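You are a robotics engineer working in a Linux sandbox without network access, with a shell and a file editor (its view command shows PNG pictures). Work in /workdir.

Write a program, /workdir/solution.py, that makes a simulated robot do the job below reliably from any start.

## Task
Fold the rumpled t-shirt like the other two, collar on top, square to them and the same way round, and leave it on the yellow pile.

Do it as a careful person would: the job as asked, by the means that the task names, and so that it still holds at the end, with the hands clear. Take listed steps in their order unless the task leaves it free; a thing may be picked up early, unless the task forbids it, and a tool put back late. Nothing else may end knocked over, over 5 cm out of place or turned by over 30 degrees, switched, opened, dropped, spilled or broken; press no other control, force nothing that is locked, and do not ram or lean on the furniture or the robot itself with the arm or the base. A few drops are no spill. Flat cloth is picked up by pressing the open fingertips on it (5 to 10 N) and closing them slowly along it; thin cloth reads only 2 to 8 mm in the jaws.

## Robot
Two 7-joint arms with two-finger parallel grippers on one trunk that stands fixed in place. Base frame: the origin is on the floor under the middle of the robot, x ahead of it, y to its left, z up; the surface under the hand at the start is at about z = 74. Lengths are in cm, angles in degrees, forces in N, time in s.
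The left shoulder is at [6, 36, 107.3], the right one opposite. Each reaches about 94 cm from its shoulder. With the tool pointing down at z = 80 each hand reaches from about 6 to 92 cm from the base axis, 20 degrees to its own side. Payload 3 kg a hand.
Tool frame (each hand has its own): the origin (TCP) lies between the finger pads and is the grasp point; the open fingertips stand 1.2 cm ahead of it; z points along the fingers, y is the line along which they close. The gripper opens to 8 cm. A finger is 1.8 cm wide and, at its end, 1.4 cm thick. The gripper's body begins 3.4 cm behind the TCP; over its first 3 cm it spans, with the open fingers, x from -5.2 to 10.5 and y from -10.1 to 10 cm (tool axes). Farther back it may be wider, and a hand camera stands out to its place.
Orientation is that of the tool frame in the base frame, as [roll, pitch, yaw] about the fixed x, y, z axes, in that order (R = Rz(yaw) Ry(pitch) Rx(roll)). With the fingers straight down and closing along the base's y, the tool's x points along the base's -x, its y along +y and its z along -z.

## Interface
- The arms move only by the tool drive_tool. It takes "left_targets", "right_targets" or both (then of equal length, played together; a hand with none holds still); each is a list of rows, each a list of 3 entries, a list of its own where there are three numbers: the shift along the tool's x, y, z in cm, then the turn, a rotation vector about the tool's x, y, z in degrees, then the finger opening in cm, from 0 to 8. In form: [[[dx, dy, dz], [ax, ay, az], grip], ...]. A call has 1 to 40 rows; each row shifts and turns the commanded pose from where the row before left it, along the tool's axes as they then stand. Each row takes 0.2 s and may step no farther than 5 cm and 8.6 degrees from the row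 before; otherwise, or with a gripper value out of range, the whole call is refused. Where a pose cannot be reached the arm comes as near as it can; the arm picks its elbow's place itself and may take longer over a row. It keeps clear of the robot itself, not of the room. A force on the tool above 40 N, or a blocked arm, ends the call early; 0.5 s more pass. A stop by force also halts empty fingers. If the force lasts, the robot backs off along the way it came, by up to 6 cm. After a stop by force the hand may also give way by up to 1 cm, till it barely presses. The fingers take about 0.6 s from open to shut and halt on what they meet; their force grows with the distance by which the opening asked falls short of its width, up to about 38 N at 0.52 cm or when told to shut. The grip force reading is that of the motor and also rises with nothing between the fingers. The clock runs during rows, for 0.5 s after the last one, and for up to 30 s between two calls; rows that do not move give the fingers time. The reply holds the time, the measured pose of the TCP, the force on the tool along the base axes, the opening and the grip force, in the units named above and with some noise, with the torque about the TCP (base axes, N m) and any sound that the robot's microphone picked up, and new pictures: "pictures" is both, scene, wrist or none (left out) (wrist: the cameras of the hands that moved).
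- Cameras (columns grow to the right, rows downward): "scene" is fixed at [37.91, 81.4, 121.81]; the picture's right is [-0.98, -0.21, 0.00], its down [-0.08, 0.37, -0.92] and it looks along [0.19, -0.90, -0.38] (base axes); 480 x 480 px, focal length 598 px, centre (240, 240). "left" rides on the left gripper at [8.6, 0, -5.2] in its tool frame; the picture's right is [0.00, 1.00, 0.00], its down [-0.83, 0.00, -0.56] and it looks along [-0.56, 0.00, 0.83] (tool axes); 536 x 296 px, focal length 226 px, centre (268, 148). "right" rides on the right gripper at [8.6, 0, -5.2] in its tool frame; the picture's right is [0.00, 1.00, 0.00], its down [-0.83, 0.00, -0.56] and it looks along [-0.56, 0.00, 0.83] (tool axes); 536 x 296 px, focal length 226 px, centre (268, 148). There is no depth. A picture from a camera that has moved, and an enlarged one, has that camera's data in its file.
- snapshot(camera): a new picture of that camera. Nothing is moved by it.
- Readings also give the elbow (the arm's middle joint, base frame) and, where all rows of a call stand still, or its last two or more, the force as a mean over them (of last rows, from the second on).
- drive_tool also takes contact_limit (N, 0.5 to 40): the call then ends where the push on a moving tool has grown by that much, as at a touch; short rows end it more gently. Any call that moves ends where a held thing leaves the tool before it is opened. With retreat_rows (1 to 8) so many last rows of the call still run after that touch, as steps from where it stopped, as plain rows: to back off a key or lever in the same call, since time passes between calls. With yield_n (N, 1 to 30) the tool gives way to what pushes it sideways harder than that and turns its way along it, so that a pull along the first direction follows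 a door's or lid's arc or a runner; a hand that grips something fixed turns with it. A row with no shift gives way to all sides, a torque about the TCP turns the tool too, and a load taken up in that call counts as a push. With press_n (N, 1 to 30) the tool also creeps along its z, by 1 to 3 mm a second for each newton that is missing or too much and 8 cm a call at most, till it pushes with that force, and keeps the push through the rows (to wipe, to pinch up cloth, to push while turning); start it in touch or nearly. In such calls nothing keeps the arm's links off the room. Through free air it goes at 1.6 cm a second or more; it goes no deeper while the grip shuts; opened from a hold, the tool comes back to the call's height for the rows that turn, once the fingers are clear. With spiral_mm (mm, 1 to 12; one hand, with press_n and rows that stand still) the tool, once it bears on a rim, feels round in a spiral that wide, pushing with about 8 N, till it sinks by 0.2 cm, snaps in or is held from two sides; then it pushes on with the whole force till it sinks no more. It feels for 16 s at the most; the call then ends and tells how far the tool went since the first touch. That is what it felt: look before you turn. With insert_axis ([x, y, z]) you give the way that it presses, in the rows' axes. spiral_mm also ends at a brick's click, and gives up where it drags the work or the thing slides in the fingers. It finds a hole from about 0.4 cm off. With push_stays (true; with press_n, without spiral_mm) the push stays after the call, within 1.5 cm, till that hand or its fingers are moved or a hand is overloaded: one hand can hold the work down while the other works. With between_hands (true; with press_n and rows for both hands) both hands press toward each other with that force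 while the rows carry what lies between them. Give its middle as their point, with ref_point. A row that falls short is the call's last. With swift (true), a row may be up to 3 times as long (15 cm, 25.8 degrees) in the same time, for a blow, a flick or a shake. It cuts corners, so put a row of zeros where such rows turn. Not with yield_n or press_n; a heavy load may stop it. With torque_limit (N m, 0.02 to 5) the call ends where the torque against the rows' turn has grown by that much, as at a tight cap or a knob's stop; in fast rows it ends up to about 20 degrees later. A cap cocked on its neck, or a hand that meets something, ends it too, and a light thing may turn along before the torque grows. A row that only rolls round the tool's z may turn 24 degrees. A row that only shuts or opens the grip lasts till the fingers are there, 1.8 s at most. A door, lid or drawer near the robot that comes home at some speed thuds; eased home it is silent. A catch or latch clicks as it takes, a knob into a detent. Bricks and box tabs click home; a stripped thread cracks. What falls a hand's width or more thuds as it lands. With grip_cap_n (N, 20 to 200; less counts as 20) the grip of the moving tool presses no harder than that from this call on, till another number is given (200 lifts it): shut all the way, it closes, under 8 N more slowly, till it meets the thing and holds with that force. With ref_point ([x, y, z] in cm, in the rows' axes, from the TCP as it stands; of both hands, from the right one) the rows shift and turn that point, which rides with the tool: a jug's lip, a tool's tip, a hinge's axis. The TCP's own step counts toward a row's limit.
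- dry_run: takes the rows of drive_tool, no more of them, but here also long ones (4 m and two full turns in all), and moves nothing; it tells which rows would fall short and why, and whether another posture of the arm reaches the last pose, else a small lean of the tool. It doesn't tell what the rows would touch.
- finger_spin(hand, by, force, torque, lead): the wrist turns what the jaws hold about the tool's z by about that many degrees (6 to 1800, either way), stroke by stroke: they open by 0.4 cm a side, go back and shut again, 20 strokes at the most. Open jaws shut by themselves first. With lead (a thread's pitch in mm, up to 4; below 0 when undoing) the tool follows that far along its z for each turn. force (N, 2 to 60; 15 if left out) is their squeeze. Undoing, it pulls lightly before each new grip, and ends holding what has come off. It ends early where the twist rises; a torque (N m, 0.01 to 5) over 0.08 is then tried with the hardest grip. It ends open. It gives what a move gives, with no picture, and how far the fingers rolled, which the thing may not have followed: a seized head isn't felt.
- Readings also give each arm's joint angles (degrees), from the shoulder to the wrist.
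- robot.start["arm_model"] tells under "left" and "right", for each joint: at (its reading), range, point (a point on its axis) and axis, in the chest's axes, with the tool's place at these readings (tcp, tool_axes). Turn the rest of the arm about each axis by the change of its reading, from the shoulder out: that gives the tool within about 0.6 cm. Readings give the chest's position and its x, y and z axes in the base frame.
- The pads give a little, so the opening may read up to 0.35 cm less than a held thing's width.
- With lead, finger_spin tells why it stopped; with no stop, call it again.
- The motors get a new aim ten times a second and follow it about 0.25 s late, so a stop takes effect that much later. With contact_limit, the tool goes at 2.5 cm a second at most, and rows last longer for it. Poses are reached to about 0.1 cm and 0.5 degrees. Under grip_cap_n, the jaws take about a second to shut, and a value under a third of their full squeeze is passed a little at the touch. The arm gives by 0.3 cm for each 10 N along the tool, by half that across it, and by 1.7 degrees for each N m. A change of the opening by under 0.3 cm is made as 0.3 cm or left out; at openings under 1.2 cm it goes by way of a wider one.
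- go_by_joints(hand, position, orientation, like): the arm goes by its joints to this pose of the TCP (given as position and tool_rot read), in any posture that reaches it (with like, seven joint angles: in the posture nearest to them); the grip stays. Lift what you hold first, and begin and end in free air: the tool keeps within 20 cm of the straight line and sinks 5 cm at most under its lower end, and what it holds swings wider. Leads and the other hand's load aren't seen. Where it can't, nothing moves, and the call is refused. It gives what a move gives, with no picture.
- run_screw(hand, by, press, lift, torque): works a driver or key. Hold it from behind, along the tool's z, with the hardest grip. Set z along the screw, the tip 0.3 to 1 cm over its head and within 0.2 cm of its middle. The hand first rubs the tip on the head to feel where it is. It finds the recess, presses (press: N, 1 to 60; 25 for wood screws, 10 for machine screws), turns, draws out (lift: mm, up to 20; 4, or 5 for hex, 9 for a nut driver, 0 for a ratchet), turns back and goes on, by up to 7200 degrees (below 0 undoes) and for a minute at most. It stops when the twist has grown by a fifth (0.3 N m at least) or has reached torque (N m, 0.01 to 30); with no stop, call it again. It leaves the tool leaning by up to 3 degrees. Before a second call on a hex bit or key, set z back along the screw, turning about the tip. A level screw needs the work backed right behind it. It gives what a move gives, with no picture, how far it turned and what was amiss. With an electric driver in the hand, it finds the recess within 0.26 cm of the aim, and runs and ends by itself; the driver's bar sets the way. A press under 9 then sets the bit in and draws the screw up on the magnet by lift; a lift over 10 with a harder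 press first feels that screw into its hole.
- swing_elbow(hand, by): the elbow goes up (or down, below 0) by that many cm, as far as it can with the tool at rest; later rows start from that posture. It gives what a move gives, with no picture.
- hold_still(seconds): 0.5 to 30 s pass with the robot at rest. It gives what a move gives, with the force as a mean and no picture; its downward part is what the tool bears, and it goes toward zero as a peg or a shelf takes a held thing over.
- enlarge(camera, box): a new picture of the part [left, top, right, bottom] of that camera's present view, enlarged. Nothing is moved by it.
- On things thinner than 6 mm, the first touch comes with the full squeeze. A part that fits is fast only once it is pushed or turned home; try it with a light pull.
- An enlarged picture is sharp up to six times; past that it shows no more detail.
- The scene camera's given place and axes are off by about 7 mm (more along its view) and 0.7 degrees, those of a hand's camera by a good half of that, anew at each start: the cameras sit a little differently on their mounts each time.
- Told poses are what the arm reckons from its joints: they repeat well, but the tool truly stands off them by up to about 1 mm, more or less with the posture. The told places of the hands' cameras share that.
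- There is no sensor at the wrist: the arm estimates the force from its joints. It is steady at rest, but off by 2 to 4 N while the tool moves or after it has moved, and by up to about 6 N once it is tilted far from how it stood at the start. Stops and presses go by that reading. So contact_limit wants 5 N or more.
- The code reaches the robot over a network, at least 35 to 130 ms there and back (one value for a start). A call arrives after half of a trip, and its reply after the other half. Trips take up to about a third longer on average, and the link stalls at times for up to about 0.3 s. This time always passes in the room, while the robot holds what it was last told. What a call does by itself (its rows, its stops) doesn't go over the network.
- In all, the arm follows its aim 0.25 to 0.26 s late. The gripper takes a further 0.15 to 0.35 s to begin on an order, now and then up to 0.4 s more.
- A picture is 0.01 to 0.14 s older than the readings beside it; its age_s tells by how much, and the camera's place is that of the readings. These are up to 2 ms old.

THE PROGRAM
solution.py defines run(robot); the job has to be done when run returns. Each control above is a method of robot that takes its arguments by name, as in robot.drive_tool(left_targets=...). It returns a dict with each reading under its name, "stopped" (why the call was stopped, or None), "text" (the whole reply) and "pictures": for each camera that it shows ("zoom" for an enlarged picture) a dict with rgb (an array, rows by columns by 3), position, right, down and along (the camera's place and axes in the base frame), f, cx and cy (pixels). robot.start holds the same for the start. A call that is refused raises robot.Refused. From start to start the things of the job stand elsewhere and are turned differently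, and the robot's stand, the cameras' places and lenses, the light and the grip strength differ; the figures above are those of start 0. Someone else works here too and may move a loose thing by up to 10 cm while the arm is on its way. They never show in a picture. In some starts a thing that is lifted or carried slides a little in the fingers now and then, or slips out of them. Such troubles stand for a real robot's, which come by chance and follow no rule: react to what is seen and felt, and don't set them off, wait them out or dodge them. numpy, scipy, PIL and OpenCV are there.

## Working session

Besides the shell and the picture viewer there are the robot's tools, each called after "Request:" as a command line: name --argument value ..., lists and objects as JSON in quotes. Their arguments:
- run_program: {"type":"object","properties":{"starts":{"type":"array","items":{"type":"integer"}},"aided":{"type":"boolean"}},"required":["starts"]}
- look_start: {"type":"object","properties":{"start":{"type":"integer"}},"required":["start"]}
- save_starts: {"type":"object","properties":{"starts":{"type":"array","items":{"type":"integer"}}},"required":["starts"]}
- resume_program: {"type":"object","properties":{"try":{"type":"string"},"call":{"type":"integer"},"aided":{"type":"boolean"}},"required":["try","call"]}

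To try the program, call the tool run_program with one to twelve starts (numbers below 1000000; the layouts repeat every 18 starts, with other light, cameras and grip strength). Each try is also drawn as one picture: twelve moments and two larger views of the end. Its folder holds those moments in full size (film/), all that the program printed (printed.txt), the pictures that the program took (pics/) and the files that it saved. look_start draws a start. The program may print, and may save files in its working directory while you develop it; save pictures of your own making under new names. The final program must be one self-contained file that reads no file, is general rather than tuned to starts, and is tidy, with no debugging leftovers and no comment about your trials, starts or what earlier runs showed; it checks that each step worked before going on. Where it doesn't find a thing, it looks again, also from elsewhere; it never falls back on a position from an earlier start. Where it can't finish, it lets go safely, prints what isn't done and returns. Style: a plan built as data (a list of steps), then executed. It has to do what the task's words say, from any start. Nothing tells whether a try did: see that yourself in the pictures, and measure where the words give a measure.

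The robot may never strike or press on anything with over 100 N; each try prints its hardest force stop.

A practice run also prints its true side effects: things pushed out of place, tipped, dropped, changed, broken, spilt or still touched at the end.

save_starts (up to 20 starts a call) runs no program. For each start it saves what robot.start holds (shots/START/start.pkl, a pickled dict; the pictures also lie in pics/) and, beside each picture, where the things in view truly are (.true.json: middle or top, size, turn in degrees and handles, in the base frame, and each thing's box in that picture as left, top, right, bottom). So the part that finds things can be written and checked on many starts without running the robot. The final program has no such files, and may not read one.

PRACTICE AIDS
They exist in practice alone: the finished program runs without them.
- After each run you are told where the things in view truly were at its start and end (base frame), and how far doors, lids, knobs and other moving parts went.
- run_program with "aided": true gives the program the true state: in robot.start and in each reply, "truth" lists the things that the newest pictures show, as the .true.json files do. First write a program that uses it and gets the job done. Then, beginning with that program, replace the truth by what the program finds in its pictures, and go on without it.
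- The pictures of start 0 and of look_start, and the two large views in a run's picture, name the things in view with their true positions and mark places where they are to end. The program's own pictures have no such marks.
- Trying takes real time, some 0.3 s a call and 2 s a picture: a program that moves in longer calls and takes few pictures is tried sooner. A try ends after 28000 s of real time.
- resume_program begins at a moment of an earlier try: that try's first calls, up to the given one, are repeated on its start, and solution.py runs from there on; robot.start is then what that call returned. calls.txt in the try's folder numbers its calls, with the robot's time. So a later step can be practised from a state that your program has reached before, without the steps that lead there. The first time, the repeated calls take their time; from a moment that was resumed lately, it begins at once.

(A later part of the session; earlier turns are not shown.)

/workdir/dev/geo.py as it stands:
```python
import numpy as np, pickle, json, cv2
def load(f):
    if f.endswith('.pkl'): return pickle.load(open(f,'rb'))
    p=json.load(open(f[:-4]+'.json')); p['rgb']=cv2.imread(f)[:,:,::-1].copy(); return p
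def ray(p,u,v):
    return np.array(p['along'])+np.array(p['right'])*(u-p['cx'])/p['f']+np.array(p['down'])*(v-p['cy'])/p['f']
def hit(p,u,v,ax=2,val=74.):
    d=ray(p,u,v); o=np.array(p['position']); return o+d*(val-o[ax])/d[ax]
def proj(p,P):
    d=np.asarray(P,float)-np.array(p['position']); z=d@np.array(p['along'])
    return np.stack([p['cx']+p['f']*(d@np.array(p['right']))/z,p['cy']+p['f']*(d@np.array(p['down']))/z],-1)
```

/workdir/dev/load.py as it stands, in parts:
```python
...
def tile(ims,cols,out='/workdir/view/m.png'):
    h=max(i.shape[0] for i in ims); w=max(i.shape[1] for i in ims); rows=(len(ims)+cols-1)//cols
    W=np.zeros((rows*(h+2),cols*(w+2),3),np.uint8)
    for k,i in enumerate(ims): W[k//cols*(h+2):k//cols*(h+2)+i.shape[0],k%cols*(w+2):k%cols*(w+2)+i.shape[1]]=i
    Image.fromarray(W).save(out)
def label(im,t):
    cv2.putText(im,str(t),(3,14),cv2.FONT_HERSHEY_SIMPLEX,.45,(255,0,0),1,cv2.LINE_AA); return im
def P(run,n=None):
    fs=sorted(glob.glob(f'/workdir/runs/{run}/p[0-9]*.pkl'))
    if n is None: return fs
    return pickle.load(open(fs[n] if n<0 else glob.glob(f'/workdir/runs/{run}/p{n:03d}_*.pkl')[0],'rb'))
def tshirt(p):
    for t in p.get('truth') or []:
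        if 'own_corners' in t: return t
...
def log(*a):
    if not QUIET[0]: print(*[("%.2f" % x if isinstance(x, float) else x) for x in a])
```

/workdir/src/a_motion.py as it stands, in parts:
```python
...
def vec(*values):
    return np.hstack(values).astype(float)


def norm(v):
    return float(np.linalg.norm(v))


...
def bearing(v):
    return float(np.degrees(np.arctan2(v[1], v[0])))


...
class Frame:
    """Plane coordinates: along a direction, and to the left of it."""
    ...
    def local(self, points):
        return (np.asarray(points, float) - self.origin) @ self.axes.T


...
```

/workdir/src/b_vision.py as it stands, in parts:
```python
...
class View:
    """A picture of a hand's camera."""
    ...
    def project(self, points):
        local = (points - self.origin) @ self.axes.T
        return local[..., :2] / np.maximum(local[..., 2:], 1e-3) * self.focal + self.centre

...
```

View /workdir/view/m.png

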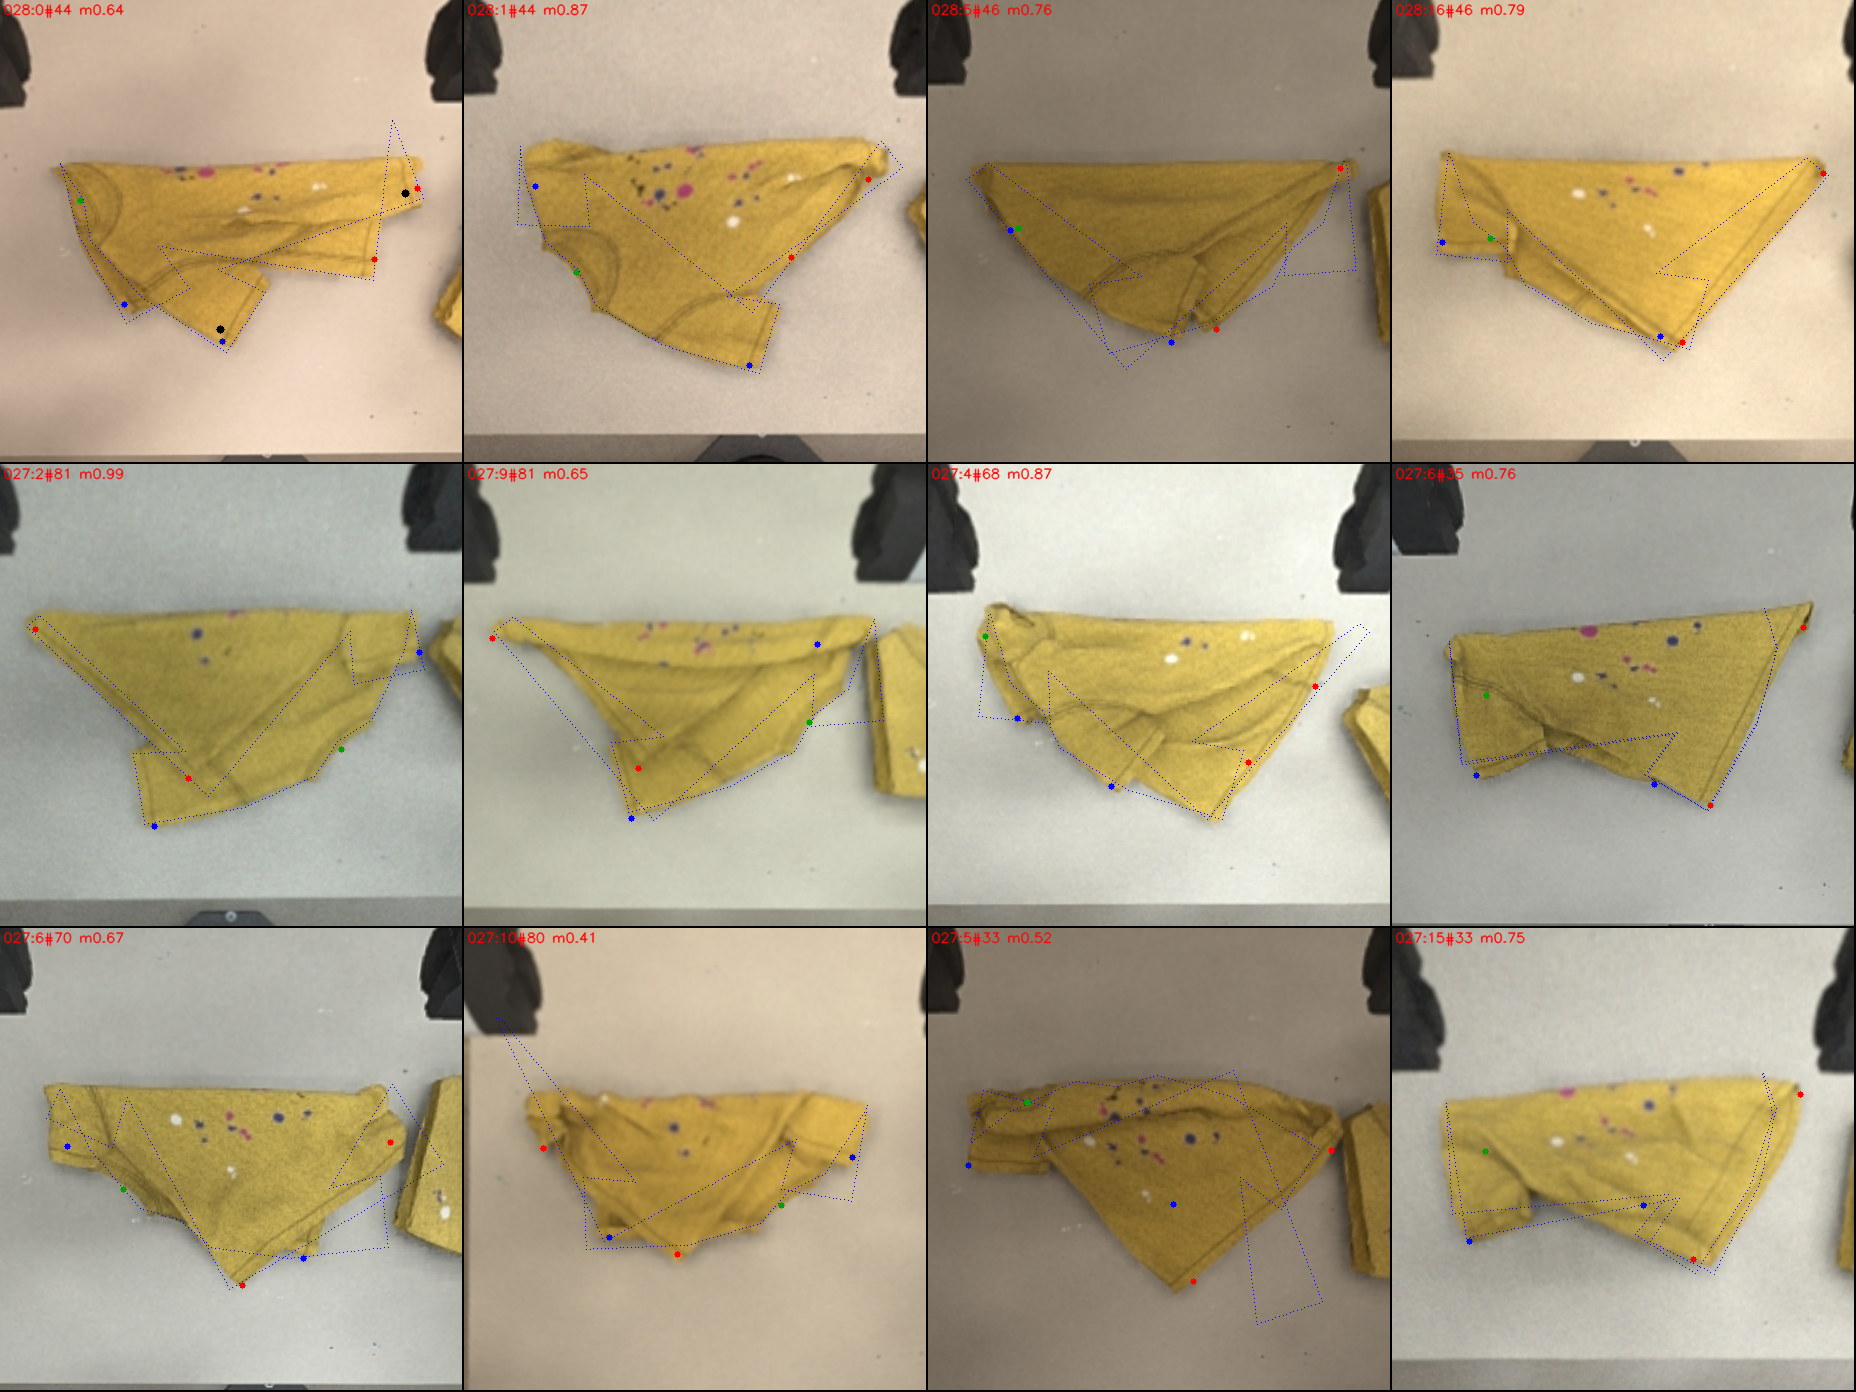

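```bash
cd /workdir && python3 - <<'E'
exec(open('/workdir/dev/load.py').read()); ims=[]
for r in ['027_start0']+['028_start%d'%s for s in (4,6,9,10,15,16)]:
    L=open(f'runs/{r}/log.txt').read().split('\n'); step=''; print(r); seq=[]
    for l in L:
        if l.startswith('STEP'): step=l[5:17]
        m=re.match(r'(SHOW|PEEK) #(\d+) ?(\S*)',l)
        if m and (m[1]=='SHOW' and step[:4] in('fold','chec') or step.startswith('lay it on') and (m[1]=='SHOW' or m[3]=='hang')): seq.append((step,int(m[2]),m[3]))
        if m and m[1]=='SHOW' and step.startswith('lay it fl'): seq=[('flat',int(m[2]),'')]
    for step,n,k in seq:
        p=P(r,n); t=tshirt(p)
        if not t: continue
        oc=np.array(t['own_corners']+[t['neck']])
        if k=='hang':
            a,b=vec(p['state']['left_position']),vec(p['state']['right_position']); F=Frame((a+b)[:2]/2,bearing(a-b)-90)
            print('   hang: hands z',a[2],b[2],'gap %.1f'%norm(a-b),'rel', np.c_[F.local(oc[:,:2]),oc[:,2]-a[2]].round(1).tolist())
            v=View(p); c=v.project((a+b)/2-vec(0,0,13)).astype(int); im=np.pad(p['rgb'],((100,100),(100,100),(0,0)))[c[1]+10:c[1]+190,c[0]+10:c[0]+190]; ims.append(label(cv2.resize(im,(450,450),interpolation=cv2.INTER_CUBIC),r))
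        else: print('  ',step,n,oc.round(1).tolist())
tile(ims,4)
E
```

```text
027_start0
   flat 61 [[73.9, 27.2, 75.0], [74.4, -3.3, 75.6], [41.1, -4.3, 76.3], [37.6, 27.7, 75.1], [32.2, 12.3, 74.2]]
   fold the oth 80 [[74.8, 26.5, 74.4], [74.2, 8.3, 75.4], [41.4, 13.5, 75.0], [38.4, 28.2, 75.1], [32.3, 14.4, 74.2]]
   fold the oth 97 [[75.1, 26.3, 74.4], [74.1, 8.3, 75.4], [41.3, 13.5, 75.0], [39.3, 22.6, 74.7], [32.3, 14.4, 74.2]]
   fold it in h 114 [[74.5, 15.9, 74.7], [74.2, 9.1, 75.4], [41.3, 13.4, 75.0], [39.1, 21.1, 74.6], [32.1, 14.7, 74.2]]
   lay it on th 128 [[35.0, 17.5, 76.4], [35.7, 9.1, 76.9], [41.8, 13.3, 74.7], [39.6, 21.1, 74.5], [32.6, 14.5, 74.2]]
   hang: hands z 102.0 102.1 gap 16.3 rel [[-2.4, 6.5, -18.7], [-2.9, -6.9, -18.5], [-0.7, -1.1, -14.2], [0.6, 5.7, -16.7], [-0.2, 1.2, -22.6]]
   check how it 144 [[59.5, -25.5, 78.4], [51.5, -37.9, 79.4], [50.3, -30.1, 80.0], [58.8, -26.5, 79.5], [61.1, -33.2, 78.3]]
028_start4
   flat 103 [[82.0, 16.5, 75.5], [82.4, -15.2, 75.0], [49.3, -13.9, 76.7], [45.8, 17.4, 75.3], [39.8, -0.4, 74.2]]
   fold the oth 122 [[82.3, 15.7, 75.5], [81.9, -3.8, 75.4], [49.0, -0.3, 75.3], [46.0, 17.3, 75.3], [39.8, -0.4, 74.2]]
   fold it in h 140 [[82.7, 3.8, 75.8], [81.9, -3.0, 75.5], [48.4, -2.4, 75.1], [46.9, -2.1, 75.3], [39.9, 0.0, 74.2]]
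   lay it on th 154 [[40.9, 4.5, 74.9], [42.2, -4.4, 74.7], [49.4, -2.6, 74.9], [47.9, -2.5, 75.3], [40.7, -0.4, 74.2]]
   hang: hands z 102.5 102.44 gap 17.6 rel [[-1.1, 7.5, -18.8], [-1.3, -5.7, -18.5], [0.5, -2.8, -14.0], [0.6, -0.6, -15.8], [1.6, -1.2, -21.8]]
   check how it 169 [[60.3, -26.1, 78.5], [66.8, -39.0, 79.1], [62.9, -37.5, 79.2], [63.7, -34.9, 80.0], [68.7, -32.7, 78.3]]
028_start6
   flat 65 [[72.1, 30.1, 75.1], [70.8, 0.7, 75.2], [38.5, -8.2, 74.9], [36.0, 30.2, 75.6], [29.9, 15.6, 74.2]]
   fold the oth 84 [[72.6, 30.0, 75.0], [70.5, 10.8, 75.7], [40.6, 20.4, 75.5], [36.4, 30.2, 75.6], [30.1, 15.8, 74.2]]
   fold it in h 102 [[71.9, 17.9, 75.6], [70.5, 11.7, 75.6], [40.4, 20.1, 75.1], [37.2, 15.5, 75.3], [30.0, 15.5, 74.2]]
   lay it on th 118 [[35.7, 20.3, 76.7], [37.1, 12.2, 76.9], [41.0, 20.1, 75.0], [37.8, 15.6, 75.2], [30.7, 15.5, 74.2]]
   hang: hands z 102.31 101.9 gap 15.1 rel [[-2.5, 5.5, -17.2], [-1.6, -4.1, -17.5], [1.5, 3.5, -15.3], [-0.3, 1.8, -17.4], [0.7, 1.0, -23.4]]
   check how it 134 [[62.1, -13.3, 78.9], [57.9, -24.1, 78.8], [60.1, -16.1, 79.8], [62.3, -16.6, 79.9], [67.0, -20.3, 78.4]]
028_start9
   flat 76 [[80.0, 19.8, 75.3], [79.2, -8.9, 74.6], [44.8, -12.0, 75.7], [46.0, 18.3, 76.4], [38.2, 4.8, 72.2]]
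   fold the oth 94 [[80.4, 19.1, 75.2], [78.1, -2.4, 74.8], [43.8, 3.5, 75.0], [46.4, 18.4, 76.4], [39.5, 5.9, 71.7]]
   fold it in h 111 [[80.3, 8.2, 75.2], [78.1, -1.6, 74.8], [44.0, -0.3, 75.5], [48.5, 2.0, 75.4], [38.5, 4.9, 72.1]]
   lay it on th 126 [[42.2, 9.2, 76.9], [43.3, -1.9, 75.7], [44.8, 1.5, 75.4], [49.4, 2.3, 75.5], [38.8, 5.3, 72.5]]
   hang: hands z 101.55 101.86 gap 17.0 rel [[1.9, 7.3, -17.8], [-1.6, -5.9, -16.5], [-0.7, -0.6, -16.5], [-0.1, 0.2, -12.8], [1.9, 2.8, -22.8]]
   check how it 142 [[68.6, -21.7, 75.7], [67.4, -38.1, 79.4], [68.8, -32.9, 78.8], [67.6, -31.8, 79.5], [75.8, -29.6, 78.3]]
028_start10
   flat 93 [[73.0, 15.3, 74.8], [73.9, -13.2, 75.2], [38.8, -21.7, 75.1], [39.3, 22.6, 74.8], [30.3, -0.4, 74.2]]
   fold the oth 111 [[73.4, 14.6, 74.8], [73.6, -5.9, 74.4], [37.9, -2.4, 76.1], [40.0, 22.5, 74.8], [30.5, -0.5, 74.2]]
   fold it in h 130 [[73.3, 6.8, 74.8], [73.8, -5.2, 74.4], [38.4, -2.4, 75.9], [41.4, -5.9, 76.1], [31.0, -0.3, 74.2]]
   lay it on th 144 [[33.2, 3.5, 75.4], [35.7, -8.6, 76.3], [39.1, -2.4, 75.8], [42.1, -6.0, 75.6], [31.6, -0.3, 74.2]]
   hang: hands z 101.69 102.23 gap 16.3 rel [[0.2, 7.1, -19.3], [-2.8, -6.5, -17.2], [-1.7, 0.2, -15.3], [-2.6, -2.3, -13.1], [1.3, 1.9, -22.6]]
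   check how it 160 [[61.5, -32.0, 75.3], [59.9, -49.6, 78.5], [59.7, -40.9, 78.9], [57.8, -44.0, 78.7], [66.8, -38.9, 78.3]]
028_start15
   flat 60 [[80.6, 17.7, 75.1], [82.0, -10.0, 75.6], [47.2, -14.0, 75.8], [47.2, 17.2, 75.6], [43.1, 3.5, 70.3]]
   fold the oth 79 [[81.0, 17.0, 75.1], [81.7, -1.6, 74.6], [47.7, 2.3, 75.3], [47.5, 17.1, 75.6], [44.3, 4.2, 69.8]]
   fold it in h 96 [[82.2, 6.1, 74.7], [81.7, 0.2, 74.6], [46.9, -1.3, 75.3], [47.4, 4.0, 74.7], [43.0, 4.2, 70.3]]
   lay it on th 111 [[48.2, 7.2, 76.5], [48.2, 0.0, 75.8], [47.4, -1.3, 75.1], [47.7, 3.9, 74.6], [43.1, 4.0, 70.6]]
   hang: hands z 101.75 102.13 gap 17.1 rel [[-0.3, 5.0, -15.2], [-2.4, -4.9, -15.5], [-0.8, -2.0, -16.7], [0.5, 1.5, -16.2], [2.1, 0.9, -23.2]]
   check how it 127 [[66.8, -26.7, 78.6], [64.1, -36.6, 79.2], [68.2, -34.7, 78.3], [69.7, -32.8, 79.5], [74.7, -33.6, 78.4]]
028_start16
   flat 119 [[73.3, 15.5, 75.4], [73.2, -13.5, 74.5], [38.9, -20.0, 74.6], [42.8, 25.9, 75.0], [32.4, 4.1, 74.2]]
   fold the oth 138 [[73.9, 14.7, 76.3], [73.9, -3.0, 75.5], [40.3, 4.5, 75.7], [43.3, 25.9, 75.0], [32.6, 4.2, 74.2]]
   fold it in h 156 [[73.6, 4.2, 75.8], [74.0, -1.9, 75.7], [40.3, 2.4, 75.1], [42.6, -3.1, 75.9], [32.8, 3.6, 74.2]]
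   lay it on th 172 [[37.4, 4.3, 75.8], [38.0, -3.3, 75.8], [40.8, 2.2, 75.1], [43.2, -3.1, 75.5], [33.2, 3.3, 74.2]]
   hang: hands z 102.27 102.25 gap 16.3 rel [[-3.3, 5.3, -16.2], [-1.4, -5.0, -17.6], [0.8, 0.1, -17.0], [-0.1, -2.4, -15.0], [1.5, 2.2, -23.7]]
```

View /workdir/view/m.png

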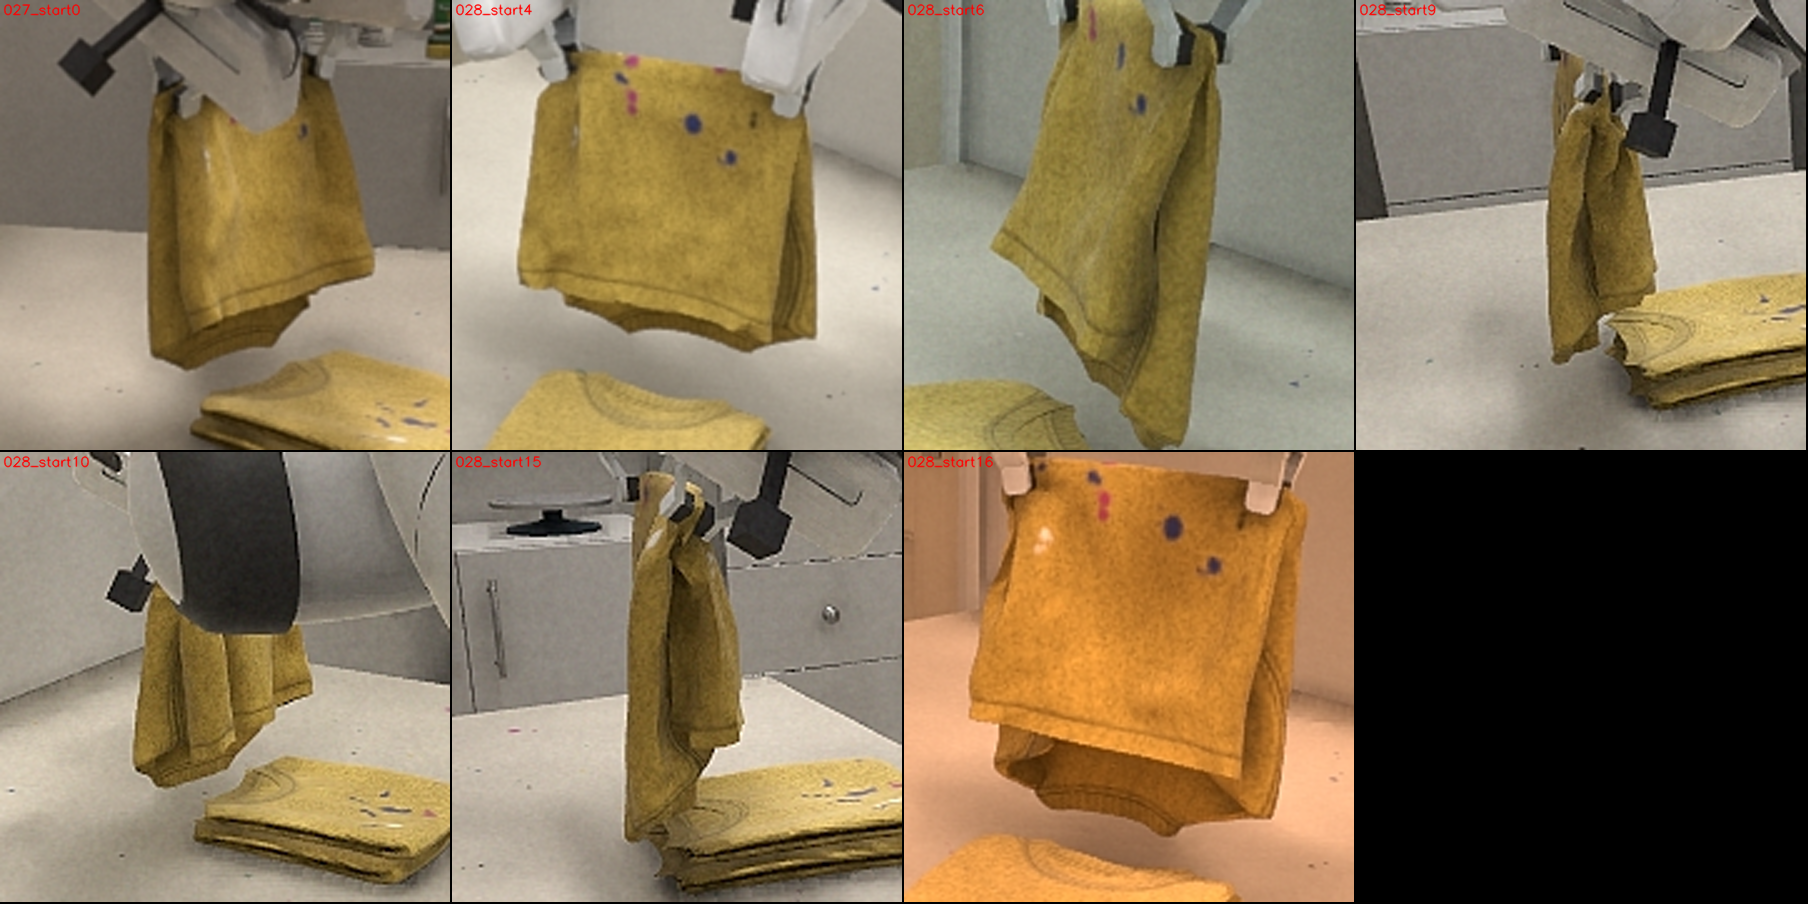

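```bash
cd /workdir && wc -l src/* dev/*.py
```

```text
   241 src/a_motion.py
   181 src/b_vision.py
   166 src/b_wshape.py
    83 src/b_xholds.py
   537 src/c_job.py
    10 dev/allp.py
     7 dev/e1.py
    11 dev/e10.py
    14 dev/e11.py
     9 dev/e12.py
    10 dev/e13.py
    10 dev/e14.py
    17 dev/e2.py
    23 dev/e3.py
    21 dev/e4.py
    34 dev/e5.py
    23 dev/e6.py
    12 dev/e7.py
    14 dev/e8.py
    11 dev/e9.py
    18 dev/ends.py
    17 dev/f1.py
    39 dev/f2.py
    41 dev/f3.py
    24 dev/fits.py
    11 dev/geo.py
   107 dev/ghost.py
    34 dev/hooks.py
    89 dev/lib0.py
    48 dev/load.py
    76 dev/mock.py
    15 dev/mont.py
    11 dev/peeks.py
    10 dev/pilemove.py
     7 dev/r.py
    14 dev/shapes.py
    16 dev/t1.py
    11 dev/t2.py
    22 dev/t3.py
     6 dev/t4.py
    14 dev/t5.py
  2064 total
```

```bash
cd /workdir && cat src/a_motion.py
```

```text
"""Fold a rumpled t-shirt and lay it on the pile of folded ones.  Lengths in cm, angles in degrees."""
import itertools

import cv2
import numpy as np
from scipy import ndimage, optimize
from scipy.spatial.transform import Rotation

HANDS = ("left", "right")
SIDE = {"left": 1, "right": -1}
OTHER = {"left": "right", "right": "left"}
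TABLE = 74.0        # height of the table top
FINGERTIP = 1.22    # from the grasp point to the ends of the fingers
OPEN = 8.0
HELD = 0.08         # jaws that read more than this have cloth between them
ARM_LENGTH = 71.0   # shoulder to wrist, with the elbow still a little bent
ARM_FOLDED = 26.0   # the same with the elbow nearly shut


class Setback(Exception):
    """A step did not work out and is to be tried again."""


class Undone(Setback):
    """The shirt does not lie as a step needs it, so earlier steps are to be repeated."""


# ---------------------------------------------------------------- geometry

def vec(*values):
    return np.hstack(values).astype(float)


def norm(v):
    return float(np.linalg.norm(v))


def unit(v):
    return np.asarray(v, float) / max(norm(v), 1e-9)


def heading(angle):
    return vec(np.cos(np.radians(angle)), np.sin(np.radians(angle)))


def bearing(v):
    return float(np.degrees(np.arctan2(v[1], v[0])))


def across(v):
    return vec(-v[1], v[0])


def wrap(angle):
    return (angle + 180) % 360 - 180


class Frame:
    """Plane coordinates: along a direction, and to the left of it."""

    def __init__(self, origin, angle):
        self.origin, self.angle = vec(origin), angle
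        self.axes = np.array([heading(angle), heading(angle + 90)])

    def world(self, points):
        return self.origin + np.asarray(points, float) @ self.axes

    def local(self, points):
        return (np.asarray(points, float) - self.origin) @ self.axes.T


def about_z(angle):
    return Rotation.from_euler("z", angle, degrees=True)


def tool(yaw=0.0, tilt=0.0, roll=0.0):
    """Fingers down, camera looking toward yaw; tilt swings the fingers that way, roll to the left of it."""
    return Rotation.from_euler("ZYX", [yaw, -tilt, roll], degrees=True) * Rotation.from_euler("y", 180, degrees=True)


def shoulder(hand):
    return vec(6, 36 * SIDE[hand], 107.3)


def stretch(hand, position, rotation):
    """Distance from the shoulder to the wrist at a pose of the tool."""
    axis = rotation.apply([0, 0, 1])
    arm = position - 20.7 * axis - shoulder(hand)
    along = arm @ axis
    return float(np.hypot(along, norm(arm - along * axis) - 8.8))


def yaw_of(hand, position, rotation):
    """The yaw of a pose, counted the way round that the wrist can turn."""
    middle = easy_yaw(hand, position)
    return middle + wrap(bearing(rotation.apply([0, 1, 0])) - 90 - middle)


def easy_yaw(hand, position):
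    """The yaw at which the wrist is in the middle of its range."""
    return bearing(position[:2] - shoulder(hand)[:2]) - 45 * SIDE[hand]


def reaching(hand, position, rotation):
    """The rotation, leant away from the shoulder or toward it as far as it takes to reach the position."""
    axis = vec(-across(unit(position[:2] - shoulder(hand)[:2])), 0)
    for lean in np.arange(0, 62, 2) * np.sign(stretch(hand, position, rotation) - ARM_FOLDED):
        leant = Rotation.from_rotvec(axis * lean, degrees=True) * rotation
        if ARM_FOLDED <= stretch(hand, position, leant) <= ARM_LENGTH:
            break
    return leant


def fingers_at(point, height, rotation):
    """The pose that has the ends of the fingers at that height over a point of the table."""
    return vec(point, TABLE + height) - rotation.apply([0, 0, FINGERTIP]), rotation


def carrying(hand, point, yaw, height, lean=(0, 0)):
    """A pose for moving held cloth; the fingers lean so many degrees along x and y, and more if the reach needs it."""
    rotation = Rotation.from_rotvec(-vec(across(lean), 0), degrees=True) * tool(yaw)
    return fingers_at(point, height, reaching(hand, vec(point, TABLE + max(height, 6) + FINGERTIP), rotation))


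def pinching(hand, point, yaw, least=0):
    """The rotation for a pinch, which keeps the ends of both fingers level, and by how much it falls short."""
    away = heading(yaw) @ (point - shoulder(hand)[:2]) > 0
    for tilt in range(least, 25, 3) if away else range(least, -34, -3):
        rotation = tool(yaw, tilt)
        short = stretch(hand, *fingers_at(point, 0, rotation)) - ARM_LENGTH
        if short < 0:
            break
    return rotation, short if abs(wrap(yaw - easy_yaw(hand, point))) < 155 else 99.0


# ---------------------------------------------------------------- arms

class Arms:
    """Moves the hands through way points (position, rotation, opening); None keeps a value."""

    def __init__(self, robot):
        self.robot = robot
        self.state = dict(robot.start)
        self.opening = {h: 0.0 if self.width(h) < 1.5 else min(OPEN, round(self.width(h), 1)) for h in HANDS}

    def position(self, hand):
        return vec(self.state[hand + "_position"])

    def rotation(self, hand):
        return Rotation.from_euler("xyz", self.state[hand + "_tool_rot"], degrees=True)

    def width(self, hand):
        return self.state[hand + "_grip_width"]

    def holds(self, hand):
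        return HELD < self.width(hand) < 3.0

    def call(self, control, **arguments):
        try:
            reply = getattr(self.robot, control)(**arguments)
        except self.robot.Refused as refusal:
            raise Setback(f"{control} was refused: {refusal}")
        self.state.update(reply)
        return reply

    def move(self, speed=24.0, spin=42.0, options=None, **paths):
        """Plays paths of equally many way points together; returns why the move stopped, if it did."""
        paths = {h: p if isinstance(p, list) else [p] for h, p in paths.items()}
        now = {h: (self.position(h), self.rotation(h), self.opening[h]) for h in paths}
        rows = {h: [] for h in paths}
        for points in zip(*paths.values()):
            goal = {}
            for h, point in zip(paths, points):
                point = tuple(point) + (None,) * (3 - len(point))
                goal[h] = tuple(old if new is None else new for old, new in zip(now[h], point))
            swing = {h: yaw_of(h, *goal[h][:2]) - yaw_of(h, *now[h][:2]) for h in paths}
            rest = {h: (now[h][1].inv() * about_z(-swing[h]) * goal[h][1]).as_rotvec(degrees=True) for h in paths}
            seconds = max(max(norm(goal[h][0] - now[h][0]) / speed, (abs(swing[h]) + norm(rest[h])) / spin) for h in paths)
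            count = max(1, int(np.ceil(seconds / 0.2 - 1e-6)))
            for h in paths:
                frames = [about_z(swing[h] * t) * now[h][1] * Rotation.from_rotvec(rest[h] * t, degrees=True)
                          for t in np.linspace(0, 1, count + 1)]
                for frame, following in zip(frames, frames[1:]):
                    shift = frame.inv().apply(goal[h][0] - now[h][0]) / count
                    turn = (frame.inv() * following).as_rotvec(degrees=True)
                    rows[h].append([shift.tolist(), turn.tolist(), float(goal[h][2])])
            now = goal
        options = dict(options or {})
        if speed > 24.9 or spin > 42.9:
            options["swift"] = True
        for h in paths:
            self.opening[h] = now[h][2]
        for first in range(0, len(next(iter(rows.values()))), 40):
            reply = self.call("drive_tool", **{h + "_targets": rows[h][first:first + 40] for h in rows}, **options)
            if reply["stopped"]:
                return reply["stopped"]
        if "press_n" not in options and any(norm(self.position(h) - now[h][0]) > 2.0 for h in paths):
            return "out of reach"
        return None

    def go(self, **arguments):
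        """A move that has to arrive."""
        stopped = self.move(**arguments)
        if stopped:
            raise Setback("a move did not arrive: " + stopped)

    def travel(self, **paths):
        """A quick move through free air; arms that get in each other's way take turns."""
        stopped = self.move(speed=50.0, spin=100.0, **paths)
        waiting = list(paths) * 2 if stopped and "force" not in stopped else []
        while waiting and stopped:
            hand = waiting.pop(0)
            goal = paths[hand][-1] if isinstance(paths[hand], list) else paths[hand]
            if not self.move(speed=24.0, spin=42.0, **{hand: goal}):
                paths.pop(hand)
                waiting = [h for h in waiting if h != hand]
                stopped = stopped if paths else None
        if stopped:
            raise Setback("a move did not arrive: " + stopped)

    def swivel(self, hand):
        """How far the elbow has wandered sideways; an arm that stretches from there may run into a joint's end."""
        _, lift, twist = np.radians(self.state[hand + "_joint angles"][:3])
        return abs(32 * np.sin(lift) * np.sin(twist))

    def raise_elbows(self):
        for hand in HANDS:
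            if self.swivel(hand) > 5:
                self.call("swing_elbow", hand=hand, by=15)

    def unwind(self):
        """Brings empty hands' arms back to an easy posture."""
        for hand in HANDS:
            if self.swivel(hand) > 3 or abs(self.state[hand + "_joint angles"][2]) > 30:
                like = [SIDE[hand] * bearing((self.position(hand) - shoulder(hand)) * (1, -1, 1)), 0, 0, 110, 0, 80, 20]
                self.call("go_by_joints", hand=hand, position=list(self.state[hand + "_position"]),
                          orientation=list(self.state[hand + "_tool_rot"]), like=like)

    def look(self, hand):
        return View(self.call("snapshot", camera=hand)["pictures"][hand])
```

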